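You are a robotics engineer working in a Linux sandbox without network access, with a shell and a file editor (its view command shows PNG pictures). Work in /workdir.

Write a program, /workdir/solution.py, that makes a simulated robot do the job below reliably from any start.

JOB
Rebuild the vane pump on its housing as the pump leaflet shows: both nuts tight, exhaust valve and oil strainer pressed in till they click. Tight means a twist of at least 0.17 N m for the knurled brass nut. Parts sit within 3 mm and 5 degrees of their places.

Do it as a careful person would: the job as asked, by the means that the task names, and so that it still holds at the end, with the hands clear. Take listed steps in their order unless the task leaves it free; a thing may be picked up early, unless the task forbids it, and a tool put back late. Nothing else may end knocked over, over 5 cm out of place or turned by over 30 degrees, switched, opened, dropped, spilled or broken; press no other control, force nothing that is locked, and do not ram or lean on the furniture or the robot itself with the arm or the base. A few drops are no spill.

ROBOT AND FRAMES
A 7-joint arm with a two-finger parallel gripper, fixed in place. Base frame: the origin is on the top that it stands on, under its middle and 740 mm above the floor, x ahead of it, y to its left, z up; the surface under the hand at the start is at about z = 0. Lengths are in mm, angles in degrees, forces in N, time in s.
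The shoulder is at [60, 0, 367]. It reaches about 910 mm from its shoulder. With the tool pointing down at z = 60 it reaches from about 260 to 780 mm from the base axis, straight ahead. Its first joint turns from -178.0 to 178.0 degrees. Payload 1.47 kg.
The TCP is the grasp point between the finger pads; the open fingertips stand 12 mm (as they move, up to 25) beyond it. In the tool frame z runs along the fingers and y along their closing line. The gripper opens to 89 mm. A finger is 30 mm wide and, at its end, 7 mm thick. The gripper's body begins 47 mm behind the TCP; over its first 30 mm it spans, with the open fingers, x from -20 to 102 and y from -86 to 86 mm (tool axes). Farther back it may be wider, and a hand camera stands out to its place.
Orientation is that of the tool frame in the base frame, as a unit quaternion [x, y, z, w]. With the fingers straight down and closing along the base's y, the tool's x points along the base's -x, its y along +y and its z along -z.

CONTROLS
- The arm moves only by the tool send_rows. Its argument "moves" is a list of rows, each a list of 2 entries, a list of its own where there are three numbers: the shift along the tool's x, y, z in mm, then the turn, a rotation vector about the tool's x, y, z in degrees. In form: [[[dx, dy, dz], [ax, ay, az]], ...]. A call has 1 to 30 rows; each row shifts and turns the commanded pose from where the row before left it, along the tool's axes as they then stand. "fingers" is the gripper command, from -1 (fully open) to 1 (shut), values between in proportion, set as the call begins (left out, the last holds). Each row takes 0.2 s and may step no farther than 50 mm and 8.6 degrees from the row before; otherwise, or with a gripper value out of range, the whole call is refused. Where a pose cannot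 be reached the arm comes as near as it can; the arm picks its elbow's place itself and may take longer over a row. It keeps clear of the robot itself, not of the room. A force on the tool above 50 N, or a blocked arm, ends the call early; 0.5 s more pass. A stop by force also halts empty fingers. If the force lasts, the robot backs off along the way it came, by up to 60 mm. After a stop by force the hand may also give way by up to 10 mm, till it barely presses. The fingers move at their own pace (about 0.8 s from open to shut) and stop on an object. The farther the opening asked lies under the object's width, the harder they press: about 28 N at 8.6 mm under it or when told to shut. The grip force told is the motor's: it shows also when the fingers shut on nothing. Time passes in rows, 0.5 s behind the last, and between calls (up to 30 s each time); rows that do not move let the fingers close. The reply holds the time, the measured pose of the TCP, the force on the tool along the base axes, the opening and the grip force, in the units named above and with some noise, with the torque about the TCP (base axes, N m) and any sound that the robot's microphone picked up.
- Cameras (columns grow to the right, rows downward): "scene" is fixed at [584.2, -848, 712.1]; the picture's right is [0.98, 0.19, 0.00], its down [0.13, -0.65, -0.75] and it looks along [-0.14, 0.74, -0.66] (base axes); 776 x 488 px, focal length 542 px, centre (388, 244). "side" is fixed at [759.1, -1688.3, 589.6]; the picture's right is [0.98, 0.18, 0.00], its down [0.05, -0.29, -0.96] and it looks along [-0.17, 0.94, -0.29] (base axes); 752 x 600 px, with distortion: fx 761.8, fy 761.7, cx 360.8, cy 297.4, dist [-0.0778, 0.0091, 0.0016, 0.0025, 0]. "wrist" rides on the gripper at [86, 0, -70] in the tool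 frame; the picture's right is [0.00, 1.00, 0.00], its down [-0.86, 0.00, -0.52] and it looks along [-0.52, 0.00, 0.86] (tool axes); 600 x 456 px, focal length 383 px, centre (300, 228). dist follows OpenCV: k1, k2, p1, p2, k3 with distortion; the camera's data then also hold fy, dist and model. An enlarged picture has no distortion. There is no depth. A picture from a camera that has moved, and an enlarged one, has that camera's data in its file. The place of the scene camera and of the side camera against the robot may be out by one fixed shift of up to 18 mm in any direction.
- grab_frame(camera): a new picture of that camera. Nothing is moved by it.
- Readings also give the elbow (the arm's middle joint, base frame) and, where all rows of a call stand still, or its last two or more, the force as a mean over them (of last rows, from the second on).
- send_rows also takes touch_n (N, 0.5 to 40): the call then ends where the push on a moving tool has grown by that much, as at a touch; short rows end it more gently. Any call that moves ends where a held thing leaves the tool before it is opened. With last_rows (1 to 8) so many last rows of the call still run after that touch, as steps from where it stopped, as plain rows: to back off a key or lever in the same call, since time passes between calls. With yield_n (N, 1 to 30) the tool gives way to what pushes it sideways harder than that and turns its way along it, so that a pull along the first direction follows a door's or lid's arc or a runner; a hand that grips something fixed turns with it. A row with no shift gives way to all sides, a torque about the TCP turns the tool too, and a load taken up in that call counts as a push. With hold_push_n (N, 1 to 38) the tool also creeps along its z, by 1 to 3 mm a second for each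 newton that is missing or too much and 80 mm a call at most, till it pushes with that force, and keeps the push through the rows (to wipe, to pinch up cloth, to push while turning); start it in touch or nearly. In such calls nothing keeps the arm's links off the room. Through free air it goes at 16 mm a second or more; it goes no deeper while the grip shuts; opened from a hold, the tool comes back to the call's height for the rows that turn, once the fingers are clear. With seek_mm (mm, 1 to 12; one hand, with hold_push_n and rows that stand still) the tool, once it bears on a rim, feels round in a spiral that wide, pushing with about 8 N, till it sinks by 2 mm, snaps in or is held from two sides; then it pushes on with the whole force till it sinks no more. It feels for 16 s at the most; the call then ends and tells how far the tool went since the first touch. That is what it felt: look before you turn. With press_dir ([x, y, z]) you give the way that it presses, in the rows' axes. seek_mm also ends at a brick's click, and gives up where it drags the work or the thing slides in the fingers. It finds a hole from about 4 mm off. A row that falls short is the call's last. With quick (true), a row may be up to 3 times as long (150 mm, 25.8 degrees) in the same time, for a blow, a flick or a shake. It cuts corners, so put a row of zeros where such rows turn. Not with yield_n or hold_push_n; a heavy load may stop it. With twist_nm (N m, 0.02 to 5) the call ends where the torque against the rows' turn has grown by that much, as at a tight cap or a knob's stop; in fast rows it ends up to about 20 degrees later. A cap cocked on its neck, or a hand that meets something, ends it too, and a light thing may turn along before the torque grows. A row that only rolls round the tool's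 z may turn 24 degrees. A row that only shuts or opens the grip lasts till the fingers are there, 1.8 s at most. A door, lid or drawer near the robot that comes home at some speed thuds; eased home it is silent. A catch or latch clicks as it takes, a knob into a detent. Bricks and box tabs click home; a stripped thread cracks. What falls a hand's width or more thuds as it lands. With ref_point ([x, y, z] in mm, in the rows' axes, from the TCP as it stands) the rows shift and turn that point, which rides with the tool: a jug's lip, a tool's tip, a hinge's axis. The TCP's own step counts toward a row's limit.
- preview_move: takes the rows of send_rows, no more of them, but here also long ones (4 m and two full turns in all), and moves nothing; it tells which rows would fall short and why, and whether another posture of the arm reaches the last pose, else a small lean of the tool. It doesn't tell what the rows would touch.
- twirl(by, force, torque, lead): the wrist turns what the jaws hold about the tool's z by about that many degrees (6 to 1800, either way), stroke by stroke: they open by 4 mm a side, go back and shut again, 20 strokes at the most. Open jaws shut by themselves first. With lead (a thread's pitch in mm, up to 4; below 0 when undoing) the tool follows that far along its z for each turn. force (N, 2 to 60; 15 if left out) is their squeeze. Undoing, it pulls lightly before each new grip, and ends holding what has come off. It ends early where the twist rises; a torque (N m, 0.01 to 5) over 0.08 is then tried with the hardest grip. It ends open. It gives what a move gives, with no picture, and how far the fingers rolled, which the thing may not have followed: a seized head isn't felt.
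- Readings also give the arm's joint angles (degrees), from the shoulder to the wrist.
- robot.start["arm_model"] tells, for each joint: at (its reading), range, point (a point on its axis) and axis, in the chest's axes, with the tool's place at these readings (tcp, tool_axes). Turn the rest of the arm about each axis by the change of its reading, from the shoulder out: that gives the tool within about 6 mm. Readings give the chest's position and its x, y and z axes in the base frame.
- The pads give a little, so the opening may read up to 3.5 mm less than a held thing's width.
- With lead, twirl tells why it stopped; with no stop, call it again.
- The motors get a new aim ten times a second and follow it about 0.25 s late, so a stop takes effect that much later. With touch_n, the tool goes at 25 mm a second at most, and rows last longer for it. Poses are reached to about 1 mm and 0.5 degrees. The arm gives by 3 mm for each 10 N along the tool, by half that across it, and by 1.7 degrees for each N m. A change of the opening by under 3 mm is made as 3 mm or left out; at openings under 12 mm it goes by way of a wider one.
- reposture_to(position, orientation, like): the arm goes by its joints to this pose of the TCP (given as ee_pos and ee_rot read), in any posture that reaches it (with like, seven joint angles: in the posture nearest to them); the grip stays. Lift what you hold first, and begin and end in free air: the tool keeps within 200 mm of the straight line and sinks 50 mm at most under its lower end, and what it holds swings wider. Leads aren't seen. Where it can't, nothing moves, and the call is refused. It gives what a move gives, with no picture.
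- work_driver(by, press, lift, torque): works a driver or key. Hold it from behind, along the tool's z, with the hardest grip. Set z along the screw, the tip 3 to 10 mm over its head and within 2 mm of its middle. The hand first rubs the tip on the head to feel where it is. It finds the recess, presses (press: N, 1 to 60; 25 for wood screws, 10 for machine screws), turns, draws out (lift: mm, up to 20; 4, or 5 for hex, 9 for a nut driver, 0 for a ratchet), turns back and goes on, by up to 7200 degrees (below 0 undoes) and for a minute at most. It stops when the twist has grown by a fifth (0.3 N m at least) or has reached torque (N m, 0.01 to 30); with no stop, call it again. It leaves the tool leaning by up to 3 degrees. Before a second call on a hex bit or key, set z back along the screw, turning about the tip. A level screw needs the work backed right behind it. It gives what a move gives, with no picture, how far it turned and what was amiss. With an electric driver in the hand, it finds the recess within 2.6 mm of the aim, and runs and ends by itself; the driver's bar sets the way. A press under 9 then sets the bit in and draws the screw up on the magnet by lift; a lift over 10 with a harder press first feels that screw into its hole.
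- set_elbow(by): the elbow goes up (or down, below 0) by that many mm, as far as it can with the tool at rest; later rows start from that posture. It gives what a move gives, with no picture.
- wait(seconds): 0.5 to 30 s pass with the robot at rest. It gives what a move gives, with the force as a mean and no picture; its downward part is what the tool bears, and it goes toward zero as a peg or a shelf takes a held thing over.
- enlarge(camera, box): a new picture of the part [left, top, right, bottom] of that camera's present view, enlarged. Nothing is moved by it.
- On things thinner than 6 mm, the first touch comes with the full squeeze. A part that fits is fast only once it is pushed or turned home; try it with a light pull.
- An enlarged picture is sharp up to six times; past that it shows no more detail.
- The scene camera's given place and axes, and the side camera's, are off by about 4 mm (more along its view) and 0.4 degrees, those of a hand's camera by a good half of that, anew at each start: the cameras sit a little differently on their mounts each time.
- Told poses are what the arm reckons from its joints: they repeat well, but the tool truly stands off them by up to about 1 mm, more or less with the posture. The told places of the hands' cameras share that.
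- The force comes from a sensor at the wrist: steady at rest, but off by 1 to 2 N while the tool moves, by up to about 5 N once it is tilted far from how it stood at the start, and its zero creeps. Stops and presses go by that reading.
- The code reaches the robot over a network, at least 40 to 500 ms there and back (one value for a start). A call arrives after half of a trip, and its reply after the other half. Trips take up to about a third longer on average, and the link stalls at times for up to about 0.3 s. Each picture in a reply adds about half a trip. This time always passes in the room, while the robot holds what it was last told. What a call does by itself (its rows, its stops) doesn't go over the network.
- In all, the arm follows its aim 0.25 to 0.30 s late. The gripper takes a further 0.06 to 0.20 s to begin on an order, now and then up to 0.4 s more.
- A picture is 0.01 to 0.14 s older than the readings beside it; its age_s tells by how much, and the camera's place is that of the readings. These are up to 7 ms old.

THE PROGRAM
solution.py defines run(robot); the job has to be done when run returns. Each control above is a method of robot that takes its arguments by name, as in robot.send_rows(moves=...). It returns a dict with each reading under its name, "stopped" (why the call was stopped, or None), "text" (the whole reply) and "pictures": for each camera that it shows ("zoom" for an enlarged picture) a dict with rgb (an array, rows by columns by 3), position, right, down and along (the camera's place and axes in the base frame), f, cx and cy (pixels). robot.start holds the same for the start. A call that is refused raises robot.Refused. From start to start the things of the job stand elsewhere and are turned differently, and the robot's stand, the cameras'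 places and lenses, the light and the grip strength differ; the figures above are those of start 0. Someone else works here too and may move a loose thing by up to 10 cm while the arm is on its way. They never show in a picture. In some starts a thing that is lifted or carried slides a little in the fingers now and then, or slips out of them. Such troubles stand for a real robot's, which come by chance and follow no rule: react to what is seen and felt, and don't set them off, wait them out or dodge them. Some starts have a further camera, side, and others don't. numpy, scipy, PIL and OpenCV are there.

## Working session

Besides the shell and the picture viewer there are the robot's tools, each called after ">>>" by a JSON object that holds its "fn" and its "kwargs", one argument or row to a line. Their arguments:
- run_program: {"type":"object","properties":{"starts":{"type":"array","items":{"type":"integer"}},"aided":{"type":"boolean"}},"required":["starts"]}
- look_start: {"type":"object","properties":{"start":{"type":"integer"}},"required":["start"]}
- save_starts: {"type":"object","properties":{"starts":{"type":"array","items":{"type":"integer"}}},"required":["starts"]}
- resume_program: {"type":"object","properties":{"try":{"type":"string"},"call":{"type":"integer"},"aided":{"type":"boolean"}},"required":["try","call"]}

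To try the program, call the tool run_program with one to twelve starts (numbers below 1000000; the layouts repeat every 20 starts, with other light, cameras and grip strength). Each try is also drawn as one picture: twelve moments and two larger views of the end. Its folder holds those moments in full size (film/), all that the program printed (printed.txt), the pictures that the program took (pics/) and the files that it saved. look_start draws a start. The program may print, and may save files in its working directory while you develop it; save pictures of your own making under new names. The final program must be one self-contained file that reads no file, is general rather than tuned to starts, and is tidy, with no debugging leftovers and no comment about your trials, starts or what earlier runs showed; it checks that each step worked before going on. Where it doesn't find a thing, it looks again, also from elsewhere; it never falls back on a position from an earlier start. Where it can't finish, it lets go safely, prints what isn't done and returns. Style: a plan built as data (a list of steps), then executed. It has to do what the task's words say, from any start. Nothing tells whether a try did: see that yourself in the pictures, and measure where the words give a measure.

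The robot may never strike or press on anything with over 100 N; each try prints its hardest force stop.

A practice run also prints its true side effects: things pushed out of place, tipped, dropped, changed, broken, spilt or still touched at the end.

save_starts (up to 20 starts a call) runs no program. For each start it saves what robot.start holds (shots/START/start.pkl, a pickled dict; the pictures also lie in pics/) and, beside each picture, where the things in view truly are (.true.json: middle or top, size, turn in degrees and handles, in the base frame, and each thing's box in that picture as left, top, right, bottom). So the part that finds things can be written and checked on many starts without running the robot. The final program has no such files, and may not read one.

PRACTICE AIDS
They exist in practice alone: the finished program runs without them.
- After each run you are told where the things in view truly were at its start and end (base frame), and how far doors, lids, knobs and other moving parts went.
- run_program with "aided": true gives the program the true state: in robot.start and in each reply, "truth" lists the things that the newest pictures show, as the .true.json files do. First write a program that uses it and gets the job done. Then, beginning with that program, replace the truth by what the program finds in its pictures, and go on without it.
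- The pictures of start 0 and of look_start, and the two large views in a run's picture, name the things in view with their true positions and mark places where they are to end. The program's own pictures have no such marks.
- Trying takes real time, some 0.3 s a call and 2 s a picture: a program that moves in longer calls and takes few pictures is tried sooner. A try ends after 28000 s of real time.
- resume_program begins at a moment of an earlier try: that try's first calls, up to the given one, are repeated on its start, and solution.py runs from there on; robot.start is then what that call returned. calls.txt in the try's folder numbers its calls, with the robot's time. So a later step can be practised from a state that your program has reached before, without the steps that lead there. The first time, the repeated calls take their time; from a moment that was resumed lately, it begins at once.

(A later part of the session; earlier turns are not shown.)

```bash
cd /workdir && cat src/i_work.py
```

```text
# ---------------------------------------------------------------- handling the parts

class Handler:
    """Picks parts up, carries them and sets them down.

    spot is where the part in work was last known to be; misses are the tool poses at which picks
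    have failed, and taken_at that of the last pick; away leads back to free air while the hand is down at a part.
    """

    def __init__(self, finder):
        self.finder, self.eyes, self.arm, self.bench = finder, finder.eyes, finder.arm, finder.bench
        self.kind = self.grasp = self.spot = self.away = self.taken_at = None
        self.misses = []

    @property
    def frame(self):
        """The pose of the held part."""
        return self.arm.tool @ self.grasp.hold

    def rise(self, height, speed=80.0):
        self.arm.move(shifted(self.arm.aim, EZ * height), speed)

    def misses_at(self, tool):
        return sum(np.linalg.norm((tool - miss)[:3, 3]) < 15 and abs(tool[:3, 1] @ miss[:3, 1]) > 0.94 for miss in self.misses)

    def approach(self, part, grasps):
        """Brings the open hand over a part for the first of these grasps that the arm can get to."""
        obstacles, barred = self.bench.obstacles(), []
        for grasp in grasps:
            tool = grasp.tool_for(part.frame)
            if len(barred) > 12:
                break
            if self.misses_at(tool) > 1 or any(np.linalg.norm(change_between(tool, other)) < 10 for other in barred):
                continue
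            if abs(self.arm.opening - grasp.opening) > 3:
                self.arm.open_to(grasp.opening)
            try:
                self.arm.travel(shifted(tool, grasp.away), obstacles, onward=[tool])
            except NoWay:
                barred.append(tool)
                continue
            note('grasp', part.kind.name, grasp.grip.width, carry(grasp.hold, grasp.grip.point), 'pick', np.linalg.norm(split(tool)[0]), split(tool)[1], 'place', np.linalg.norm(split(grasp.tool_for(grasp.goal))[0]), split(grasp.tool_for(grasp.goal))[1])
            return grasp
        raise NoWay(f"the hand cannot get at the {part.kind.name}")

    def confirm(self, part):
        """Takes a last look at a part from just above it and gives it as it lies now."""
        kind = part.kind
        view = self.eyes.screened(self.eyes.snap(part.middle, kind.shape.radius + 15))
        self.bench.forget(part)
        if part.sure and view.shows(part.skin).mean() < 0.6:
            return part
        seen = best_of(settle(view, kind, frame) for frame in [part.frame] + best_matches(view, kind.shape, [part.frame], 6))
        note('hover', seen.middle, seen.middle - part.middle, seen.quality)
        if seen.quality < 0.9:
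            rivals = [other for other in self.finder.spot_all(view, lookalikes(kind))
                      if not part.sure or abs(other.middle[2] - part.middle[2]) < 1]
            rival = best_of([seen] + rivals)
            if rival.quality > max(BELIEVABLE, seen.quality + 0.05) and not seen.lies_like(rival):
                note('rival', rival.kind.name, rival.middle, rival.kind.rest_of(rival.frame), rival.quality)
                self.bench.add(rival)
                raise Trouble(f"the {kind.name} lies otherwise than it seemed")
        if seen.quality < BELIEVABLE - 0.1 * part.sure:
            raise Trouble(f"the {kind.name} is not where it was seen")
        if not part.lies_like(seen, 7):
            self.bench.add(seen)
            raise Trouble(f"the {kind.name} has moved")
        return seen

    def reach_down(self, part, grasps):
        """Lowers the fingers beside a part; gives the part as it lies and the grasp that was chosen."""
        arm = self.arm
        self.spot = part.middle
        grasp = self.approach(part, grasps)
        part = self.confirm(part)
        tool = grasp.tool_for(part.frame)
        tips = carry(tool, hand_at(grasp.opening).corners)[:, 2].min()
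        overlap = part.skin[:, 2].max() - tips
        self.away = np.array(grasp.away)
        arm.move(shifted(tool, self.away / self.away[2] * (overlap + 5)), 60)
        if not arm.follow(arm.straight(arm.corrected(tool), 12) + [arm.corrected(tool)] * 2, touch_n=4):
            if arm.tool[2, 3] - tool[2, 3] > (1.2 if grasp.opening else 3.0):
                self.misses.append(tool)
                raise Trouble(f"the fingers met something beside the {part.kind.name}")
        if overlap < 4.5:
            arm.alight()
        return part, grasp

    def pick(self, part, grasps):
        arm = self.arm
        untried_first = sorted(grasps, key=lambda grasp: self.misses_at(grasp.tool_for(part.frame)))
        part, grasp = self.reach_down(part, untried_first)
        point = carry(inverse(arm.tool) @ part.frame, grasp.grip.point) * (1, 0, 1)
        hold = shifted(grasp.hold, point - carry(grasp.hold, grasp.grip.point))
        self.kind, self.grasp = part.kind, Grasp(grasp.grip, hold, grasp.goal)
        arm.open_to(grasp.grip.width - 10)
        note('gripped', arm.opening, arm.reading['grasp_force'], arm.force, 'err', (arm.tool - grasp.tool_for(part.frame))[:3, 3])
        if not self.holding():
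            self.misses.append(arm.tool)
            arm.open_to(grasp.opening)
            raise Trouble(f"the fingers did not close on the {part.kind.name} as they should")
        if part.kind.flat and part.floor > self.bench.floor_at(part.middle) + 4:
            self.bench.posts.append(part.middle + 0.8 * (part.skin - part.middle) - EZ * np.ptp(part.skin[:, 2]))
        self.away, self.taken_at = None, arm.tool
        self.lift()

    def lift(self):
        """Lifts the part that was just gripped: straight up, or also outward where the robot's mounting plate overhangs it."""
        arm, obstacles, load = self.arm, self.bench.obstacles(), (self.kind.shape, self.grasp.hold)
        free = shifted(arm.aim, EZ * 12)
        ends = [shifted(arm.aim, at_height(polar(out, arm.kinematics.azimuth(free)), HOVER)) for out in (0, 20, 40)]
        way = max((arm.straight(end, 80, free) for end in ends),
                  key=lambda frames: min(5, *(arm.room(frame, obstacles, load) // 1 for frame in frames)))
        arm.glide(arm.straight(free, 25) + way)
        self.check_grip()

    def back_out(self):
        away, self.away = self.away, None
        if away is not None:
            self.arm.move(shifted(self.arm.aim, away), 60)

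    def shove(self, part, shoves):
        """Slides a part along the floor and looks where it has got to."""
        arm = self.arm
        seen, grasp = self.reach_down(part, shoves)
        stroke, start = (grasp.goal - part.frame)[:3, 3], arm.tool
        arm.follow([shifted(arm.aim, -EZ * grasp.grip.depth)] * 2)
        arm.feel(shifted(arm.aim, stroke), 16, 9)
        note('shoved', stroke, (arm.tool - start)[:3, 3], arm.force)
        self.spot = seen.middle + (arm.tool - start)[:3, 3]
        arm.follow([shifted(arm.aim, 3 * EZ - unit(stroke))] * 2)
        self.back_out()
        self.finder.fallen.add(part.kind)
        self.finder.look_again(part.kind, self.spot)

    def holding(self):
        return self.grasp is not None and -1.6 < self.grasp.grip.width - self.arm.opening < self.grasp.grip.give

    def check_grip(self):
        self.spot = self.frame[:3, 3]
        if not self.holding():
            raise Trouble(f"the {self.kind.name} has left the fingers")

    def carry_over(self, rise):
        tool = self.grasp.tool_for(self.grasp.goal)
        try:
            self.arm.travel(shifted(tool, EZ * rise), self.bench.obstacles(), (self.kind.shape, self.grasp.hold), [tool])
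        finally:
            self.check_grip()

    def fit_hold(self, view, slack, reaches, sink=0.0, tilt=0.0):
        """The held part's pose in the tool frame and its quality, starting from its having sunk and tilted so far.

        slack is for shifts across the pads, along the closing line and up, and turns about the tool's axes.
        """
        shape, point, axes = self.kind.shape, self.grasp.grip.point, view.tool[:3, :3]
        ways = np.column_stack([np.cross(axes[:, 1], EZ), axes[:, 1], EZ])
        frame = nudged(view.tool @ self.grasp.hold @ pose(point), np.append(-EZ * sink, axes[:, 1] * tilt)) @ pose(-point)
        for reach in reaches:
            lever = frame[:3, :3] @ -point
            basis = np.block([[ways, np.radians(np.cross(axes.T, lever)).T], [np.zeros((3, 3)), axes]])
            frame = fit([view], shape, frame, basis * slack, reach)
        return agreement(view, shape, frame), inverse(view.tool) @ frame

    def measure_hold(self, view=None):
        """Fits the held part in a picture, allowing for its having slid or tilted where enough of it shows beside the pads.

        Tells whether all is well, as against a large part that has swung right round in the grip, or a nut that is upside down.
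        """
        kind, grasp = self.kind, self.grasp
        view = view or self.eyes.snap(carry(self.frame, kind.shape.middle), kind.shape.radius + 15)
        quality, hold = self.fit_hold(view, (0.5, 0.15, 0.3, 0.05, 0.1, 0.5), [1])
        note('held', carry(hold, grasp.grip.point) - carry(grasp.hold, grasp.grip.point), turn_vector(hold @ inverse(grasp.hold)), quality)
        slid = [((0.5, 0.15, 2, 0.05, 5, 1), [2], sink) for sink in (0, 3, 6, 9, -3) if kind.flat or kind.round]
        rolled = [((2, 0.15, 2, 0.1, 5, 3), [3, 1.5], *start) for start in product((0, 4), range(-14, 15, 7))
                  if kind.flat or kind.stemmed]
        for tries, enough, least in ((slid, 0.85, 0.6), (rolled, 0.6, 0.7)):
            if tries and quality < enough:
                other = max((self.fit_hold(view, *arguments) for arguments in tries), key=lambda match: match[0])
                note('  slid?', carry(other[1], grasp.grip.point) - carry(grasp.hold, grasp.grip.point), turn_vector(other[1] @ inverse(grasp.hold)), other[0])
                if other[0] > max(quality + 0.12, least):
                    quality, hold = other
        if kind is NUT:
            flipped = max(self.fit_hold(view, (2, 0.15, 2, 0.05, 1, 1), [3, 1.5], sink, 180)[0] for sink in (-4, 0, 4))
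            note('  flipped?', flipped, quality)
            if flipped > max(quality + 0.12, 0.68):
                return False
        if quality > 0.45 and grasp.grip.width - self.arm.opening < 3.6:
            grasp.hold = hold
        view.screens.append((kind.shape, view.tool @ grasp.hold))
        return quality > 0.25 or not kind.flat

    def lower(self, start, way, touch):
        """Goes down from a tool pose by that far, or till it meets something; the lighter the touch, the slower at first and at last."""
        frames, gone = [], 0.0
        while gone < way:
            gone += 3.0 if 15 < gone < way - 9 else min(1.0, touch / 2)
            frames.append(shifted(start, -EZ * min(gone, way)))
        self.arm.follow(frames + frames[-1:], touch_n=touch)

    def descend(self, tool, height, touch):
        """Goes down to a tool pose, feeling its way from a little above that height over it."""
        above = shifted(tool, EZ * (height + 9))
        self.arm.move(above, 60)
        self.lower(self.arm.corrected(above), height + 9, touch)
        note('  lower', (self.arm.tool - tool)[:3, 3], self.arm.force, bool(self.arm.reading['stopped']))

    def release(self):
        self.arm.ease()
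        if self.grasp:
            self.spot = self.frame[:3, 3]
            self.arm.open_to(self.grasp.opening)
            self.grasp = None

    def free_spots(self, part):
        """Places on the bare bench, in easy reach and with room for the hand, nearest first."""
        bench = self.bench
        bare = ndimage.binary_closing(bench.bare_cells(self.eyes.overview()))
        cells = np.rint((bench.obstacles(but=part).points[:, :2] - bench.cells[0, 0, :2]) / bench.CELL).astype(int)
        bare[tuple(cells.clip(0, len(bare) - 1).T[::-1])] = False
        room = ndimage.distance_transform_edt(bare) * bench.CELL - part.kind.shape.radius
        reach = bench.distances(self.arm.kinematics.shoulder)
        cost = bench.distances(part.middle) / 4 + abs(reach - 470).clip(60) - 4 * room.clip(0, 60)
        cost[room < 15] = np.inf
        while np.isfinite(cost.min()):
            place = bench.cells.reshape(-1, 3)[cost.argmin()]
            cost[bench.distances(place) < 110] = np.inf
            yield place

    def restage(self, planner):
        """Brings a part to where it is easier to take, turned further upright if that can be done."""
        part = planner.part
        grasps = planner.staging_grasps(list(islice(self.free_spots(part), 6)))
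        note('restage', part.rest, [part.kind.rest_of(g.goal)[0] for g in grasps[:1]])
        try:
            self.pick(part, grasps)
        except NoWay:
            try:
                return self.shove(part, planner.shoves())
            finally:
                self.bench.forget(part)
        return self.set_down()

    def set_down(self):
        kind = self.kind
        self.carry_over(HOVER)
        height, touch = (5, 1.5) if self.measure_hold() else (HOVER - 10, 9)
        self.descend(shifted(self.grasp.tool_for(self.grasp.goal), -EZ * 2.2), height, touch)
        self.release()
        self.rise(HOVER)
        self.finder.look_again(kind, self.spot)

    def put_away(self):
        """Sets the held part down on the bench, the way up that it was to be let go; failing that, puts it back."""
        kind, goal = self.kind, self.grasp.goal
        for place, yaw in product(islice(self.free_spots(Part(kind, self.frame)), 3), (0, 60, -60, 120, -120)):
            self.grasp.goal = kind.grounded(turn(EZ * yaw) @ goal[:3, :3], place, 0.0)
            try:
                return self.set_down()
            except NoWay:
                if not self.grasp:
                    return None
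        if np.linalg.norm((self.arm.tool - self.taken_at)[:2, 3]) > 50:
            raise NoWay(f"there is no place to set the {kind.name} down")
        self.misses += [self.taken_at] * 2
        self.descend(shifted(self.taken_at, -EZ * 2), 5, 1.5)
        return self.withdraw()

    def get_clear(self):
        """Draws the hand up out of the work and sets down what it still holds."""
        arm = self.arm
        arm.ease()
        if not self.holding():
            self.release()
        self.back_out()
        lowest = carry(arm.tool, hand_at(arm.opening).corners)[:, 2].min()
        if self.grasp:
            lowest = min(lowest, carry(self.frame, self.kind.shape.skin)[:, 2].min())
        clear = STUD_TOP + 25 if np.linalg.norm((arm.tool - self.bench.pump)[:2, 3]) < 90 else HOVER + 10
        if lowest < clear - 3:
            self.rise(clear - lowest, 30 if self.grasp else 60)
        if self.grasp:
            self.put_away()

    def withdraw(self):
        self.release()
        self.get_clear()

    def stand_back(self):
        """Lets go of anything still held, on whatever is under it, and lifts the hand well clear."""
        if self.holding():
< truncated lines 292-307 >
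...for the fingers' sake;
    leeway, how much higher still will do, where it sticks on the way down.
    finish is what is done to it from there. straddle is the opening at which the fingertips
    can press on it. host is the fitted part that takes it, where that is not the housing.
    Where it sticks, it is worked in with the force push, and turned by twist at each step.
    A tippy part is one that would tip in the grip if it were dragged over the pump.
    """
    kind: Kind
    seat: tuple
    mouth: float
    proud: float = 0.0
    drop: float = 0.0
    leeway: float = 1.3
    straddle: float = 0.0
    finish: Callable = None
    host: Kind = None
    push: float = 7.0
    twist: float = 0.0
    tippy: bool = False

    @property
    def carried(self):
        """How far above its seat the part is carried."""
        return self.proud + self.drop

    @property
    def lowest(self):
        """How far above its seat the way down ends; a part that is not dropped is taken a little farther, to feel it land."""
        return self.carried - (0.0 if self.drop else 1.2)

    @property
    def touch(self):
        """The force that ends the way down."""
        return min(3.5, self.push / 2)


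class Fitter:
    """Carries out the steps.

    pump is the pump's pose as last seen from close by; vain_runs counts the times that a nut has failed to come tight.
    """
    TRIES = 12

    def __init__(self, robot, kinds):
        self.robot, self.arm = robot, Arm(robot)
        self.bench = Bench(self.arm.kinematics.shoulder)
        self.eyes = Eyes(robot, self.arm, self.bench)
        self.finder = Finder(self.eyes, kinds)
        self.hand = Handler(self.finder)
        self.pump, self.vain_runs = None, 0

    def seat_of(self, step):
        """A step's seat in the pump's frame, following its host's play; a round part's x axis points outward."""
        for part in self.bench.fitted:
            if part.kind is step.host:
                host = inverse(self.bench.pump) @ part.frame
                return pose(host[:3, 3] * (1, 1, 0), yaw=wrap(bearing(host[:3, 0]), 180)) @ pose(step.seat)
        return pose(step.seat, yaw=bearing(step.seat) * step.kind.round)

    def measure_pump(self, view):
        assembly = self.bench.assembly()
        frame = fit([view], assembly, self.bench.pump, (0.7, 0.7, 0.3, 0, 0, 0.2), 1.8)
        note('pump', (frame - self.bench.pump)[:3, 3], turn_vector(frame @ inverse(self.bench.pump))[2], agreement(view, assembly, frame))
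        self.pump = frame if agreement(view, assembly, frame) > 0.45 else self.bench.pump

    def planner_for(self, part, step):
        seat = self.bench.pump @ self.seat_of(step)
        around = self.bench.floor_at(carry(self.bench.pump, at_height([(0, 20), (0, 40)], 0.0))).min()
        return Planner(self.arm.kinematics, self.bench, part, shifted(seat, EZ * step.carried), max(seat[2, 3], around), self.rise_for(step))

    @staticmethod
    def rise_for(step):
        """How far above its goal a part is clear of the studs."""
        return max(HOVER, STUD_TOP + 22 - step.seat[2] - step.carried - step.kind.shape.skin[:, 2].min())

    def fetch(self, step):
        """Takes the step's part in a grasp that can fit it, setting it down in between if need be."""
        for _ in range(5):
            part = self.finder.find(step.kind, self.hand.spot)
            planner = self.planner_for(part, step)
            try:
                return self.hand.pick(part, planner.fitting_grasps())
            except NoWay:
                self.hand.restage(planner)
        raise Trouble(f"the {step.kind.name} cannot be taken the right way")

    def height(self, step):
        """How far the held part is above its seat."""
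        middle = step.kind.shape.middle
        return carry(self.hand.frame, middle)[2] - carry(self.pump @ self.seat_of(step), middle)[2]

    @property
    def goal(self):
        """Where the held part is to be let go, going by the last look at the pump."""
        return self.pump @ inverse(self.bench.pump) @ self.hand.grasp.goal

    def insert(self, step):
        """Offers the held part to the pump; where it is stopped short, feels and looks for the way in."""
        arm, hand = self.arm, self.hand
        self.offer(step)
        worm, look = partial(self.work_in, step), partial(self.realign, step)
        if step.tippy:
            searches = [partial(self.hop, step, *aside) for aside in ((0, 0), (2, 0), (-2, 0), (0, 1.6), (0, -1.6))]
        else:
            searches = [partial(arm.seek, width, force=4) for width in (2.5, 4)]
        for remedy in (worm, look, worm, *(act for search in searches for act in (search, look, worm)), worm, look):
            if not self.is_down(step):
                remedy()
                note('  remedy', getattr(remedy, 'func', remedy).__name__, self.height(step), arm.force)
            if not self.is_down(step):
                hand.lower(arm.aim, self.height(step) - step.lowest, step.touch)
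        note('  down', self.height(step) - step.carried, (hand.frame - self.goal)[:3, 3], arm.force)
        if not self.is_down(step):
            raise Trouble(f"the {step.kind.name} does not go in")

    def offer(self, step):
        """Brings the held part over the pump, measures both in one picture, and lowers the one onto the other."""
        hand = self.hand
        hand.carry_over(self.rise_for(step))
        view = self.eyes.snap(carry(hand.frame, step.kind.shape.middle) - EZ * 25, 62)
        if not hand.measure_hold(view):
            raise Trouble(f"the {step.kind.name} sits the wrong way in the fingers")
        self.measure_pump(view)
        tool = shifted(hand.grasp.tool_for(self.goal), EZ * (step.lowest - step.carried))
        hand.descend(tool, step.mouth - step.lowest, step.touch)

    def draw_back(self, step):
        self.arm.ease()
        self.hand.rise(step.mouth + 4 - self.height(step), 20)

    def hop(self, step, across, along):
        """Lifts a stuck part and aims it anew, that far across and along the closing line."""
        self.draw_back(step)
        tool = self.hand.grasp.tool_for(self.goal)
        aside = across * np.cross(tool[:3, 1], EZ) + along * tool[:3, 1]
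        self.arm.move(shifted(tool, aside + EZ * (step.mouth + 3 - step.carried)), 20)

    def realign(self, step):
        """Looks at a stuck part; a large one that stands well off its way in is drawn up and offered again."""
        hand, skin = self.hand, step.kind.shape.skin
        hand.measure_hold()
        astray = np.linalg.norm((carry(hand.frame, skin) - carry(self.goal, skin))[skin[:, 2] < 1, :2], axis=1).max()
        note('  astray', astray)
        if step.kind.flat and astray > 2.5:
            self.draw_back(step)
            self.offer(step)

    def work_in(self, step):
        """Works a stuck part down, turning it so that the fingers move away from the studs."""
        askew = wrap(bearing(self.pump[:3, 1]) - bearing(self.arm.aim[:3, 1]), 180)
        pivot = pose(self.hand.frame[:3, 3])
        self.arm.worm(step.push, pivot @ pose(yaw=np.copysign(step.twist, askew)) @ inverse(pivot))

    def is_down(self, step):
        self.hand.check_grip()
        return self.height(step) < step.carried + step.leeway

    def fingertips_over(self, point, heading, opening):
        """The upright tool pose with the fingertips at a point of the pump's frame."""
        return tool_pose(carry(self.pump, point) + EZ * tip_length(opening), heading)

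    def fingertip_height(self):
        return self.arm.tool[2, 3] - tip_length(self.arm.opening) - self.pump[2, 3]

    def reach_for(self, point, opening, headings):
        """Brings the empty hand, upright, with its fingertips to a point of the pump's frame."""
        arm, obstacles = self.arm, self.bench.obstacles()
        self.hand.withdraw()
        arm.open_to(opening)
        for heading in headings:
            tool = self.fingertips_over(point, heading, opening)
            with suppress(NoWay):
                if obstacles.hand_room(hand_at(opening), tool) > 1:
                    arm.travel(shifted(tool, EZ * max(10, STUD_TOP + 25 - point[2])), obstacles, onward=[tool])
                    return arm.move(tool, 50)
        raise Trouble("there is no room for the hand at the pump")

    def touch_top(self, step, height):
        """Lowers the fingertips onto a part that stands up to that height above its seat."""
        arm = self.arm
        headings = bearing(self.pump[:3, 0]) + np.array([0, 180, 30, 210, -30, 150])
        headings = sorted(headings, key=lambda heading: abs(wrap(heading - arm.kinematics.azimuth(self.pump))) > 90)
        self.reach_for(carry(self.seat_of(step), step.kind.face + EZ * (height + 4.5)), step.straddle, headings)
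        arm.feel(shifted(arm.aim, -EZ * (height + 6)), 7, 3)

    def press_flush(self, step):
        """Pushes the seal into its recess; the harder it was pushed, the more the arm's own error is allowed for."""
        self.touch_top(step, step.proud + 1)
        for force, leeway in ((26, 1.0), (40, 2.2)):
            self.arm.bear(force)
            note('press', force, self.fingertip_height(), self.arm.force)
            if self.fingertip_height() < HOUSING.solids[0].high + leeway:
                return
        raise Trouble("the seal does not go flush")

    def tighten(self, step):
        """Runs a nut down its thread till the twist is well over what counts as tight, then snugs it with the hardest grip."""
        arm = self.arm
        headings = arm.kinematics.azimuth(self.pump) + np.array([40, 0, 80])
        self.reach_for(np.add(step.seat, EZ * (step.proud + 7)), 35, headings)
        for _ in range(4):
            reply = arm.take_in(self.robot.twirl(by=1800, force=15, torque=NUT_TWIST, lead=NUT_LEAD))
            note('twirl', self.fingertip_height(), arm.joints, arm.opening, arm.force)
            if "torque asked for" in (reply["stopped"] or ""):
                for _ in range(2):
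                    arm.take_in(self.robot.twirl(by=60, force=60, torque=SNUG_TWIST, lead=NUT_LEAD))
                    note('snug', self.fingertip_height(), arm.joints, arm.opening, arm.force)
                return
            if self.fingertip_height() < step.seat[2] + 2:
                break
        self.vain_runs += 1
        raise (Trouble if self.vain_runs < 2 else Hopeless)("the nut does not come tight")

    def start_in(self, step):
        """Pushes a held plug into its port; where it stays up on the rim, draws it back and inserts it afresh."""
        arm = self.arm
        for again in range(3):
            if again:
                self.draw_back(step)
                self.insert(step)
            arm.bear(26, lambda: arm.clicked or self.height(step) < -2)
            note('push', self.height(step), arm.force, arm.opening, arm.clicked)
            if arm.clicked or self.height(step) < step.proud - 0.9:
                return
        raise Trouble(f"the {step.kind.name} does not enter its port")

    def press_in(self, step):
        """Starts a plug in while it is still in the grip, then presses it flat with the shut fingers; it has to click."""
        arm = self.arm
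        if self.hand.holding():
            self.start_in(step)
        self.touch_top(step, step.proud)
        arm.bear(FIRMEST, lambda: arm.clicked and arm.force[2] > 24)
        note('press', self.fingertip_height(), arm.force, arm.clicked)
        if not arm.clicked and abs(self.fingertip_height() - step.seat[2] - step.kind.face[2] + 0.5) > 0.7:
            raise Trouble(f"the {step.kind.name} does not click")

    def sight(self, view, step, height):
        """The step's part, if the view shows it at that height above its seat."""
        kind, seat = step.kind, shifted(self.seat_of(step), EZ * height)
        view.screens[1:] = [(kind.shape, self.pump @ seat)]
        self.measure_pump(view)
        view.screens[1:] = [(self.bench.assembly(), self.pump), (SHAFT, self.pump)]
        frame = fit([view], kind.crown, self.pump @ seat, (1, 1, 0.2, 0, 0, 2), 1.5)
        found = inverse(self.pump) @ frame
        error, quality = change_between(seat, found), agreement(view, kind.crown, frame)
        coloured = kind is STRAINER or colour_share(view, kind.crown, kind.tint, frame) > 0.3
        note('sight', height, error, quality, colour_share(view, kind.crown, kind.tint, frame))
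        if quality > 0.5 and coloured and np.linalg.norm(error[:3]) < 2.5:
            return Part(kind, self.bench.pump @ found, quality - 0.1 * np.linalg.norm(error[:3]))
        return None

    def inspect(self, step):
        """The step's part at or above its seat, as seen from where the hand is or else from either side."""
        point, radius = carry(self.pump @ self.seat_of(step), step.kind.shape.middle), max(45, step.kind.shape.radius + 12)
        across, heights = bearing(self.pump[:3, 1]), {0} if self.arm.clicked else {0, step.proud}
        for side in (None, across, across + 180):
            view = self.eyes.snap(point, radius) if side is None else self.eyes.look(point, radius, 220, [side])
            if part := best_of(filter(None, (self.sight(view, step, height) for height in heights))):
                return part
        stuck = filter(None, (self.sight(view, step, height) for height in np.arange(2, step.mouth + 1, 2)))
        return best_of(part for part in stuck if part.quality > 0.55)

    def rise_of(self, part, step):
        return part.frame[2, 3] - self.bench.pump[2, 3] - step.seat[2]

    def carry_out(self, step):
        """Does a step, trying again after a mishap, till the part is seen at its seat."""
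        hand = self.hand
        hand.spot, self.pump = self.bench.pump[:3, 3], self.bench.pump
        brought = finished = False
        for _ in range(self.TRIES):
            try:
                hand.get_clear()
                part = self.inspect(step) if brought else None
                if part and self.rise_of(part, step) < 1.5 and (finished or not step.finish):
                    return self.bench.fitted.append(part)
                finished = False
                if not part:
                    note('fetch', brought)
                    brought = False
                    self.fetch(step)
                    brought, self.arm.clicked = True, False
                    self.insert(step)
                elif self.rise_of(part, step) > step.proud + 1.5:
                    note('TAMP', self.rise_of(part, step))
                    self.touch_top(step, self.rise_of(part, step))
                    self.arm.bear(12)
                if step.finish:
                    step.finish(self, step)
                hand.release()
                finished = True
            except (Trouble, self.robot.Refused) as trouble:
                print(f"Trying again: {trouble}.")
                note('TROUBLE', trouble)
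                self.finder.fallen.add(step.kind)
        raise Trouble(f"the {step.kind.name} could not be fitted")
```

```bash
cd /workdir && cat src/g_world.py | head -270
```

```text
# ---------------------------------------------------------------- finding the parts

BELIEVABLE = 0.55
FARTHEST = 880.0


class Hopeless(Exception):
    """Something that another try would not mend, such as a part that is nowhere on the bench."""


class Part:
    """view is the picture in which it was last seen; sure, whether two pictures agree on how it lies."""

    def __init__(self, kind, frame, quality=1.0, view=None, sure=False):
        self.kind, self.frame, self.quality, self.view, self.sure = kind, frame, quality, view, sure

    @property
    def rank(self):
        return self.quality + self.sure

    @property
    def middle(self):
        return carry(self.frame, self.kind.shape.middle)

    @property
    def skin(self):
        return carry(self.frame, self.kind.shape.skin)

    @property
    def floor(self):
        return self.skin[:, 2].min()

    @property
    def rest(self):
        return self.kind.rest_of(self.frame)[0]

    @property
    def tilt(self):
        """The angle by which it is off its nearest rest, as when it leans on something."""
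        return self.kind.rest_of(self.frame)[1]

    def lies_like(self, other, tolerance=3.0):
        if other.kind is not self.kind or np.linalg.norm(other.middle - self.middle) > tolerance:
            return False
        if self.kind.round:
            return angle_between(self.frame[:3, 2], other.frame[:3, 2]) < 15
        return any(np.linalg.norm(change_between(self.frame @ twin, other.frame)[3:]) < 15 for twin in self.kind.twins)


def best_of(parts):
    return max(parts, key=lambda part: part.rank, default=None)


class Bench:
    """What is known to stand on the bench."""
    CELL = 6.0

    def __init__(self, shoulder):
        self.stand = stand_clouds(shoulder)
        self.pump = self.tray = self.leaflet = self.fence = None
        self.loose, self.fitted, self.posts = [], [], []
        self.cells = at_height(grid(shoulder[:2] - 900, shoulder[:2] + 900, self.CELL), 0.0)

    def leaflet_points(self):
        face = np.vstack([grid(6 - LEAFLET_HALF, LEAFLET_HALF - 6, 12.0).reshape(-1, 2), rectangle(*LEAFLET_HALF, step=5.0)])
        foot = rectangle(LEAFLET_HALF[0], LEAFLET_FOOT / 2, (0, LEAFLET_FOOT / 2), 6.0)
        return carry(self.leaflet, np.vstack([carry(LEAFLET_SLOPE, at_height(face, 0.0)), at_height(foot, 2.0)]))

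    def obstacles(self, but=None):
        posts = self.posts + [carry(self.tray, holder.skin) for holder in HOLDERS]
        groups = list(zip(self.stand, (3, 3, 8, 8)))
        groups += [(post, 0) for post in posts if not but or np.linalg.norm((post.mean(0) - but.skin.mean(0))[:2]) > 8]
        groups += [(carry(self.pump, shape.skin), 0) for shape in (HOUSING, CASTING, SHAFT, SCREWS)]
        groups += [(part.skin, 0) for part in self.loose + self.fitted if part is not but]
        return Obstacles(groups + [(carry(self.tray, TRAY.skin), 0), (self.leaflet_points(), 3)], self.fence)

    def stack_top(self):
        layers = [part for part in self.fitted if part.kind in lookalikes(PLATE)]
        return max((carry(part.frame, part.kind.face)[2] for part in layers), default=HOUSING.solids[0].high)

    def screen(self):
        """All that is big enough to hide a loose part."""
        clouds = [column(BASE.loops[0], 0, BASE.high)]
        for margin, top in ((3, CASTING.solids[0].high), (0, self.stack_top())):
            ears = np.vstack([arc(stud, 8.85 + margin)[::3] for stud in STUDS])
            clouds += [column(loop, 0, top) for loop in (ears, arc(BODY_CENTRE, BODY_RADIUS + margin)[::6])]
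        return Screen([*(carry(self.pump, points) for points in clouds), self.stand[0], self.leaflet_points(),
                       carry(self.tray, column(TRAY.solids[0].loops[0], 0, TRAY_TOP))])

    def assembly(self):
        """The pump as far as it is built: base, studs, shaft and the uppermost layer."""
        body, base, *posts = HOUSING.solids
        top = self.stack_top()
        uppermost = [Placed(solid, inverse(self.pump) @ part.frame) for part in self.fitted
                     if part.skin[:, 2].max() > top - 2 and (part.kind.flat or part.kind.round) for solid in part.kind.shape.solids]
        if top > body.high:
            body = Prism([eared_outline()], body.low, top - 1)
            body.sharp_edges = join_edges([])
        return Shape(body, base, *posts, *uppermost)

    def floor_at(self, points):
        """Height of the bench, the tray, the housing's base or the pump under each point."""
        floors = np.zeros(np.shape(points)[:-1])
        slabs = [(BASE, self.pump), (TRAY.solids[0], self.tray), (HOUSING.solids[0], self.pump)]
        slabs += [(part.kind.shape.solids[0], part.frame) for part in self.fitted if part.kind.flat]
        for slab, frame in slabs:
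            local = carry(inverse(frame), points)
            over = slab.inside(at_height(local[..., :2], slab.high - 1))
            floors = np.maximum(floors, over * (slab.high + frame[2, 3]))
        return floors

    def props_up(self, part):
        """Whether a part stands off the floor as if it lay or leant on something."""
        lift = part.floor - self.floor_at(part.skin[::7]).min()
        return lift > -2.5 and (lift > 3 or np.radians(part.tilt) * part.kind.shape.radius > 1.5)

    def cells_in(self, view, border=3):
        seen = view.holds(view.project(self.cells), border)
        seen[seen] = view.shows(self.cells[seen] + EZ * TRAY_TOP)
        return seen

    def bare_cells(self, view):
        """The cells in which a view shows the bare bench."""
        bare = self.cells_in(view)
        bare[bare] = view.sample(cv2.medianBlur(np.uint8(view.tinted(BENCH)), 3), self.cells[bare])
        return bare

    def distances(self, point):
        return np.linalg.norm(self.cells[..., :2] - point[:2], axis=2)

    def forget(self, part):
        self.loose = [other for other in self.loose if other is not part]

    def add(self, part):
        """Notes a loose part, unless a fitted one or one that was seen better is in its place."""
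        def overlaps(other):
            return np.linalg.norm(other.middle - part.middle) < 0.9 * min(other.kind.shape.radius, part.kind.shape.radius)
        rivals = [other for other in self.loose if overlaps(other)]
        if not any(map(overlaps, self.fitted)) and all(other.rank < part.rank for other in rivals):
            self.loose = [other for other in self.loose if other not in rivals] + [part]


def likeness(view, kind, frame):
    """How well a picture bears out a part in this pose, from 0 to 1."""
    points = carry(frame, kind.shape.skin[::5])
    shown = min(1.0, view.holds(view.project(points)).mean() + 0.25 * kind.flat, view.shows(points).mean() + 0.25)
    return agreement(view, kind.shape, frame) * min(1.0, 0.4 + 1.5 * colour_share(view, kind.shape, kind.tint, frame)) * shown ** 2


def settle(view, kind, frame):
    """Fits a part that lies still near a pose."""
    doubt = 0.15 * (kind.rest_of(frame)[0] == kind.rare)
    if kind.flat:
        free = fit([view], kind.shape, frame, (5, 5, 8, 0, 0, 4))
        top, rise = carry(free, kind.face), free[2, 3] - frame[2, 3]
        frame, doubt = shifted(free, view.ground(view.project(top), top[2] - rise) - top), (rise / 14) ** 2
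    frame = fit([view], kind.shape, frame, (3, 3, 0.05, 0, 0, 6))
    return Part(kind, frame, max(0.0, likeness(view, kind, frame) - doubt), view)


def cross_check(part, view):
    """The part as its own view and another one show it together."""
    kind = part.kind
    frames = [part.frame] + best_matches(view, kind.shape, [part.frame], 3)
    other = best_of(settle(view, kind, frame) for frame in frames)
    quality = np.sqrt(part.quality * other.quality) - (np.linalg.norm(other.middle - part.middle) / 9) ** 2
    between = nudged(part.frame, change_between(part.frame, other.frame) / 2)
    return Part(kind, fit([view, part.view], kind.shape, between, (1, 1, 0.05, 0, 0, 3)), quality, view, True)


def leant(view, part):
    """Fits a part that may lean on something, with its lowest point on the same floor."""
    kind, parts = part.kind, []
    for way in [np.zeros(3), *level_ways(range(0, 360, 90))]:
        frame = kind.grounded(turn(14 * way) @ part.frame[:3, :3], part.middle, part.floor)
        for reach in (0.12 * kind.shape.radius + 1, 1.5):
            middle = carry(frame, kind.shape.middle) if reach == 1.5 else part.middle
            height = carry(kind.grounded(frame[:3, :3], middle, part.floor), kind.shape.middle)[2]
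            frame = kind.grounded(frame[:3, :3], view.ground(view.project(middle), height), part.floor)
            frame = fit([view], kind.shape, frame, (4, 4, 1, 8, 8, 6), reach)
        parts.append(Part(kind, frame, likeness(view, kind, frame) - 0.1, view))
    return best_of(parts)


def triangulated(part, other):
    """A part that leans or lies on something, from its readings in two views."""
    kind, views, parts = part.kind, [other.view, part.view], []
    rays = np.column_stack([seen.middle - seen.view.eye for seen in (part, other)])
    lengths = np.linalg.lstsq(rays * (1, -1), other.view.eye - part.view.eye, rcond=None)[0]
    middle = (part.view.eye + other.view.eye + rays @ lengths) / 2
    for seen in (part, other):
        frame = shifted(seen.frame, middle - seen.middle)
        for reach in (4, 2, 1):
            frame = fit(views, kind.shape, frame, (2, 2, 2, 8, 8, 8), reach)
        quality = np.sqrt(np.prod([likeness(view, kind, frame) for view in views])) - 0.1
        parts.append(Part(kind, frame, quality, other.view, True))
    return best_of(parts)


def spot(view, kind, bench, anyhow=False):
    """Parts of a kind that a view may show; with anyhow, also those that have fallen and lie oddly."""
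    marks = []
    if kind.circles:
        centres = circle_centres(view, kind.circles, kind.face[2] + kind.perch * (1 - anyhow / 2))
        marks += [(centre, kind.face, [0]) for centre in centres]
        if anyhow and kind.rests[-1][2] < 0:
            marks += [(centre, kind.shape.middle, [len(kind.rests) - 1]) for centre in centres[:3]]
    if anyhow or not kind.circles:
        rests = range(bool(kind.circles) or kind.stemmed, len(kind.rests))
        marks += [(centre, kind.shape.middle, rests) for centre in blob_centres(view, kind.tint, kind.shape.radius)]
    for centre, mark, rests in marks:
        floors = set(bench.floor_at(centre + at_height(rectangle(8, 8, step=20), 0.0)).round())
        if kind.perch:
            perched = kind.flat or TRAY_TOP in floors
            floors = ({kind.perch} if perched else set()) | (floors if anyhow else set())
        parts = []
        for floor, rest in product(floors, rests):
            frames = [kind.resting(rest, centre, floor, yaw) for yaw in kind.yaws(rest)]
            frames = [shifted(frame, view.ground(view.project(centre), carry(frame, mark)[2]) - carry(frame, mark))
                      for frame in frames]
            if mark is not kind.face or colour_share(view, kind.shape, kind.tint, frames[0]) > 0.2:
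                frames = best_matches(view, kind.shape, frames, 2 if mark is kind.face else 8, 1 if kind.flat else 3)
                parts += [settle(view, kind, frame) for frame in frames]
        yield from parts
        parts.sort(key=lambda part: -part.quality)
        if anyhow and parts and 0.12 < parts[0].quality < 0.7:
            yield from (part for part in (leant(view, level) for level in parts[:2]) if part.tilt > 3)


def sift(view, parts):
    """The believable ones of these parts; of those that overlap in the view, the best."""
    kept = []
    for part in sorted(parts, key=lambda part: -part.rank - 0.2 * part.kind.flat):
        taken = [view.project(np.vstack([other.skin, other.middle])) for other in kept]
        gaps = [np.linalg.norm(pixels - view.project(part.middle), axis=1).min() for pixels in taken]
        if part.quality > BELIEVABLE and min(gaps, default=np.inf) > 5 * view.scale(part.middle):
            kept.append(part)
    return kept


class Eyes:
    """Takes pictures, and moves the hand's camera to where it can."""

    def __init__(self, robot, arm, bench):
        self.robot, self.arm, self.bench = robot, arm, bench
        self.wrist, self.scene = (Camera(robot.start["pictures"][name]) for name in ("wrist", "scene"))

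    def overview(self):
        return View(self.robot.grab_frame(camera="scene")["pictures"]["scene"], self.scene)

    def snap(self, point, radius):
        """An enlarged picture from the hand's camera of all within radius of a point."""
        lens = self.robot.start["pictures"]["wrist"]
        size = np.array(lens["rgb"].shape[1::-1])
        local = carry(inverse(self.arm.tool @ CAMERA), point)
        centre = local[:2] / local[2] * lens["f"] + (lens["cx"], lens["cy"])
        half = size / 2 * np.clip(radius / local[2] * lens["f"] / (size[1] / 2), 1 / 6, 1)
        centre = centre.clip(half, size - half)
        box = np.rint([*(centre - half), *(centre + half)]).astype(int).tolist()
        picture = self.robot.enlarge(camera="wrist", box=box)["pictures"]["zoom"]
        view = View(picture, self.wrist)
        view.screens.append((hand_at(self.arm.opening), view.tool))
        self.arm.agree_with(view.tool)
        return view

    def viewpoints(self, point, distance, sides, slant):
        """Tool poses that show a point from a distance, best first; sides are the bearings to look along."""
        kinematics, screen, options = self.arm.kinematics, self.bench.screen(), []
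        around = point + CORNERS * (7, 7, 1.5) + EZ * TRAY_TOP * (point[2] < 1)
        for way, angle in product(range(0, 360, 20), range(8, 60, 10)):
```

```bash
cd /workdir && cat src/g_world.py | tail -n +271; sed -n 288,310p src/i_work.py; cat src/z_run.py
```

```text
            frame = tool_pose((0, 0, 0), way + 180, np.cross(-EZ, at_height(polar(angle - 19, way), 0.0)))
            eye = point - distance * np.array([*polar(np.sin(np.radians(angle)), way), -np.cos(np.radians(angle))])
            frame = shifted(frame, eye - (frame @ CAMERA)[:3, 3])
            roll = wrap(kinematics.azimuth(frame) - way - 180)
            astray = max(0.0, np.linalg.norm((frame - self.bench.pump)[:2, 3]) - 300)
            if abs(roll) < 160 and astray < 300 and kinematics.within_reach(frame):
                cost = 4 * abs(angle - slant) + astray + 0.3 * abs(roll - self.arm.joints[6])
                cost += 3 * min((abs(wrap(way - side)) for side in sides), default=0) + 500 * screen.hides(around, eye).mean()
                options.append((cost, frame))
        return [frame for _, frame in sorted(options, key=lambda option: option[0])]

    def look(self, point, radius, distance, sides=(), slant=28.0):
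        obstacles, hand = self.bench.obstacles(), hand_at(self.arm.opening)
        roomy = (frame for frame in self.viewpoints(point, distance, sides, slant) if obstacles.hand_room(hand, frame) > 20)
        for frame in islice(roomy, 16):
            try:
                self.arm.travel(frame, obstacles)
            except NoWay:
                continue
            return self.snap(point, radius)
        raise NoWay("there is no place to look from")

    def screened(self, view):
        view.screens.append((self.bench.screen(), np.eye(4)))
        return view


class Finder:
    """Looks for the things of the job and keeps the bench's lists up to date; fallen are the kinds that may lie anyhow."""

    def __init__(self, eyes, kinds):
        self.eyes, self.arm, self.bench, self.kinds = eyes, eyes.arm, eyes.bench, kinds
        self.promise, self.fallen = None, set()

    def find_fixtures(self):
        """Finds housing, tray, leaflet and bench."""
        bench, view = self.bench, self.eyes.overview()
        base, score = find_base(view, view.ground(view.size / 2), 500)
        bench.pump = base
        bench.tray, tray_score = find_tray(view, base[:3, 3], 400)
        bench.leaflet, leaflet_score = find_leaflet(view, base[:3, 3], 420)
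        note('fixtures', score, tray_score, leaflet_score)
        if min(score, tray_score, leaflet_score) < 0.35:
            raise Trouble("housing, tray and leaflet are not all to be seen")
        self.outline_bench(view)
        self.measure_housing()
        error = (carry(bench.pump, (*BASE.loops[0].mean(0), 0)) - base[:3, 3]) * (1, 1, 0)
        bench.tray, bench.leaflet = shifted(bench.tray, error), shifted(bench.leaflet, error)
        self.eyes.scene.error[:3] += error @ view.told[:3, :3]
        self.outline_bench(view)
        corners = carry(bench.leaflet, [EX * side * (LEAFLET_HALF[0] - 50) for side in (-1, 1)])
        bench.tray = self.measure_fixture(TRAY, bench.tray, [bench.tray[:3, 3]])
        bench.leaflet = self.measure_fixture(LEAFLET, bench.leaflet, sorted(corners, key=np.linalg.norm))

    def measure_fixture(self, shape, frame, points):
        """Improves the pose of tray or leaflet by a look at one of these points; printed lines are left out."""
        for point in points:
            with suppress(NoWay):
                view = self.eyes.look(point, 160, 430)
                view.tone = cv2.morphologyEx(view.tone, cv2.MORPH_CLOSE, np.ones((7, 7)))
                better = fit([view], shape, frame, (6, 6, 0, 0, 0, 2), 12)
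                note('fixture', change_between(frame, better), agreement(view, shape, better))
                if agreement(view, shape, better) > 0.5:
                    return better
        return frame

    def outline_bench(self, view):
        """Finds the edges of the bench top, and how promising each place on it is in a search for parts."""
        bench = self.bench
        bare = ndimage.binary_opening(bench.bare_cells(view), iterations=2)
        patches, _ = ndimage.label(bare)
        square = max((bench.pump @ pose(yaw=yaw) for yaw in range(0, 360, 90)), key=lambda frame: frame[:3, 1] @ bench.leaflet[:3, 1])
        bench.fence = Fence(bench.cells[patches == np.bincount(patches[bare]).argmax()], square)
        x, y, _ = np.moveaxis(carry(inverse(bench.leaflet), bench.cells), -1, 0)
        reach = bench.distances(self.arm.kinematics.shoulder)
        free = (reach > 115) & (reach < FARTHEST) & ~((abs(x) < LEAFLET_HALF[0]) & (y > 0))
        free &= (bench.fence.room(bench.cells) > 0) & (bench.distances(bench.pump[:3, 3]) > 45)
        self.promise = free * np.where(ndimage.binary_erosion(bare, iterations=3), 0.15, 1.0)

    def measure_housing(self):
        """Fits the housing from four sides, which also tells how the hand's camera sits on its mount."""
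        bench, eyes = self.bench, self.eyes
        views = [eyes.look(carry(bench.pump, EZ * 40), 120, 380)]
        frames = [bench.pump @ pose(yaw=yaw + half) for yaw in range(-9, 10, 3) for half in (0, 180)]
        frames = [fit(views, HOUSING, frame, (5, 5, 5, 0, 0, 3), 4) for frame in best_matches(views[0], HOUSING, frames, 40)]
        bench.pump = max(frames, key=lambda frame: agreement(views[0], HOUSING, frame))
        if agreement(views[0], HOUSING, bench.pump) < 0.5:
            raise Trouble("the housing is not where it seemed to be")
        sides = self.arm.kinematics.azimuth(bench.pump) + 180 + np.copysign(1, self.arm.joints[6]) * np.array([-140, -50, 50, 140])
        for side, distance, slant in zip(sides, (210, 260, 210, 260), (18, 38, 38, 18)):
            views.insert(0, eyes.look(carry(bench.pump, EZ * 55), 70, distance, [side], slant))
        for reach in (12, 3):
            on_bench = shifted(bench.pump, -EZ * bench.pump[2, 3])
            bench.pump = fit(views, HOUSING, on_bench, (5, 5, 0, 0, 0, 2), reach, (3, 3, 4, 0.4, 0.4, 0.4))
        note('housing', eyes.wrist.error, bench.pump[:3, 3], turn_vector(bench.pump), np.array([agreement(w, HOUSING, bench.pump) for w in views]))
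        if np.median([agreement(view, HOUSING, bench.pump) for view in views]) < 0.5:
            raise Trouble("the views of the housing do not agree")
        note('shaft', max(range(-90, 90, 5), key=lambda y: sum(agreement(view, SHAFT, bench.pump @ pose(yaw=y)) for view in views[:4])))

    def spot_all(self, view, kinds, anyhow=True):
        return [part for kind in kinds for part in spot(view, kind, self.bench, anyhow)]

    def note_parts(self, view, parts):
        bench = self.bench
        for part in sift(view, parts):
            in_pump = part.kind.flat and np.linalg.norm((part.frame - bench.pump)[:2, 3]) < 45
            in_reach = np.linalg.norm((part.middle - self.arm.kinematics.shoulder)[:2]) < FARTHEST
            if in_reach and not in_pump and bench.fence.room(part.middle) > 0:
                bench.add(part)
                note('  saw', part.kind.name, part.middle, part.rest, part.tilt, part.rank)

    def sweep(self, centre, distance=450.0, slant=28.0):
        """Views that between them cover the bench, beginning round a point."""
        bench = self.bench
        wanted = self.promise * np.exp(-bench.distances(centre) / 130)
        for _ in range(45):
            if not wanted.any():
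                return
            point = bench.cells.reshape(-1, 3)[ndimage.gaussian_filter(wanted, 0.15 * distance / bench.CELL).argmax()]
            nearest = bench.cells[wanted > 0][bench.distances(point)[wanted > 0].argmin()]
            wanted[bench.distances(nearest) < 35] = 0
            try:
                view = self.eyes.screened(self.eyes.look(point, 0.38 * distance, distance, slant=slant))
            except NoWay:
                wanted[bench.distances(point) < 80] = 0
                continue
            wanted[bench.cells_in(view, 42)] = 0
            yield view

    def survey(self):
        """Looks over the bench till every part of the job has been seen."""
        for view in islice(self.sweep(self.bench.pump[:3, 3]), 16):
            self.note_parts(view, self.spot_all(view, dict.fromkeys(self.kinds), anyhow=False))
            if not Counter(self.kinds) - Counter(part.kind for part in self.bench.loose if part.quality > 0.7):
                return

    def align_tray(self):
        """Turns the tray's frame so that its holders are under the parts that stand on it."""
        bench = self.bench

        def held(tray):
            holders = carry(tray, [holder.middle for holder in HOLDERS])
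            return sum(np.linalg.norm((holders - part.middle)[:, :2], axis=1).min() < 8 for part in bench.loose)

        bench.tray = max(bench.tray, bench.tray @ pose(yaw=180), key=held)

    def take_stock(self):
        """Finds the fixtures and the parts; if that fails, tries again with the arm swung to either side."""
        arm, start = self.arm, self.arm.aim
        for aside in (0, 20, -20):
            if aside:
                arm.move(shifted(arm.aim, EZ * (start - arm.aim)[2, 3]))
                arm.move(pose(yaw=aside) @ start, 120)
            with suppress(Trouble):
                self.find_fixtures()
                self.survey()
                return self.align_tray()
        raise Hopeless("housing, tray and leaflet are not all to be seen")

    def close_look(self, kind, point, sides=()):
        radius = kind.shape.radius + 35
        return self.eyes.screened(self.eyes.look(point, radius, 200 + 1.5 * radius, sides))

    def look_again(self, kind, point):
        view = self.close_look(kind, point)
        self.note_parts(view, self.spot_all(view, lookalikes(kind)))

    def verify(self, part, lead):
        """Looks at a part from another side. The best reading of both views is sure if it has that lead on all others."""
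        self.bench.forget(part)
        with suppress(NoWay):
            sides = bearing(part.middle - part.view.eye) + np.array([-120, -70, 70, 120])
            view = self.close_look(part.kind, part.middle, sides)
            parts = self.spot_all(view, lookalikes(part.kind))
            rivals = [other for other in parts if other.quality > 0.4 and np.linalg.norm(other.middle - part.middle) < 25]
            readings = [cross_check(part, view)] + [cross_check(other, part.view) for other in rivals]
            if best_of(readings).quality < 0.7 or best_of(readings).tilt > 3:
                free = [triangulated(part, other) for other in sorted(rivals, key=lambda other: -other.quality)[:4]
                        if other.kind is part.kind]
                readings = [other for other in readings if other.tilt < 3 or not free]
                readings += [other for other in free if self.bench.props_up(other) or not readings]
            best = best_of(readings)
            best.sure = all(other.lies_like(best) or other.quality <= best.quality - lead for other in readings)
            note('  verify', best.kind.name, best.middle, best.rest, best.tilt, best.quality, best.sure)
            self.note_parts(view, parts + [best])

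    def known(self, kind, least=0.0):
        return best_of(part for part in self.bench.loose if part.kind is kind and part.rank > least)

    def search(self, kind, near):
        """Searches outward from a point, from two heights, till a part of this kind is seen for sure."""
        for distance, slant in ((400, 28), (330, 8)):
            for view in self.sweep(near, distance, slant):
                self.note_parts(view, self.spot_all(view, lookalikes(kind)))
                if part := self.verified(kind):
                    return part
        raise Hopeless(f"no {kind.name} is to be seen")

    def verified(self, kind):
        """The best known part of a kind, looked at again unless it is plain how it lies."""
        for lead in (0.1, 0.1, 0.07, 0.04, 0.02, 0, 0):
            part = self.known(kind)
            if part is None or part.sure:
                return part
            in_the_open = np.linalg.norm((part.frame - self.bench.pump)[:2, 3]) > 110
            if kind.circles and part.quality > 0.8 and in_the_open and not part.rest and part.tilt < 1 and kind not in self.fallen:
                return part
            self.verify(part, lead)
        return None

    def find(self, kind, near):
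        """A loose part of this kind, seen well enough to plan a grasp."""
        return self.verified(kind) or self.search(kind, near)



    def stand_back(self):
        """Lets go of anything still held, on whatever is under it, and lifts the hand well clear."""
        if self.holding():
            self.lower(self.arm.aim, self.arm.aim[2, 3], 2)
        self.withdraw()
        self.rise(max(0.0, 200 - self.arm.aim[2, 3]))


# ---------------------------------------------------------------- fitting the parts

FIRMEST = 44.0


@dataclass
class Step:
    """A part and its seat in the pump's frame.

    mouth is how far above its seat the part first meets the pump; proud, how far above its
    seat it stops by itself; drop, how far above that it is let go, for the fingers' sake;
    leeway, how much higher still will do, where it sticks on the way down.
    finish is what is done to it from there. straddle is the opening at which the fingertips
    can press on it. host is the fitted part that takes it, where that is not the housing.
# ---------------------------------------------------------------- the plan

def stage(rotor, ring, vane, level, height, drop):
    return [Step(rotor, (0, 0, level), mouth=SHAFT_TOP - level, straddle=24),
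            Step(ring, (0, 0, level), mouth=STUD_TOP - level, straddle=66),
            *(Step(vane, (x, 0, level), mouth=height, drop=drop, host=rotor) for x in (-19.9, 19.9))]


def make_plan():
    """The leaflet's steps, in its order."""
    return [Step(SEAL, (0, 0, 28), mouth=57, proud=5.2, drop=5.3, leeway=5, straddle=17.5,
                 finish=Fitter.press_flush, push=4, twist=4),
            *stage(TALL_ROTOR, TALL_RING, BROWN_VANE, level=34, height=26, drop=13.8),
            Step(PLATE, (0, 0, 60), mouth=STUD_TOP - 60, drop=4.2, leeway=4, straddle=40),
            *stage(SHORT_ROTOR, SHORT_RING, GREEN_VANE, level=66, height=16, drop=11.1),
            Step(COVER, (0, 0, 82), mouth=STUD_TOP - 82, straddle=40),
            *(Step(WASHER, (*stud, 90), mouth=STUD_TOP - 90, drop=8.2, leeway=7, straddle=9, tippy=True) for stud in STUDS),
            *(Step(NUT, (*stud, 91.6), mouth=STUD_TOP - 91.6, proud=5.5, straddle=9, finish=Fitter.tighten) for stud in STUDS),
            Step(STRAINER, (*STRAINER_PORT, 90), mouth=7, proud=4.2, finish=Fitter.press_in, host=COVER, tippy=True),
            Step(VALVE, (*VALVE_PORT, 90), mouth=7, proud=4.6, finish=Fitter.press_in, host=COVER, push=15, tippy=True)]


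def execute(fitter, plan):
    """Does the steps in their order; gives those that are left undone."""
    left = list(plan)
    try:
        fitter.finder.take_stock()
        while left:
            note('=====', left[0].kind.name, fitter)
            fitter.carry_out(left[0])
            left.pop(0)
    except (Trouble, Hopeless, fitter.robot.Refused) as trouble:
        print(f"Giving up: {trouble}.")
    return left


def run(robot):
    plan = make_plan()
    fitter = Fitter(robot, [step.kind for step in plan])
    left = execute(fitter, plan)
    for leave in (fitter.hand.get_clear, fitter.hand.stand_back):
        with suppress(Trouble, robot.Refused):
            leave()
    print(f"Not done: {', '.join(step.kind.name for step in left)}." if left else "The pump is rebuilt.")
```

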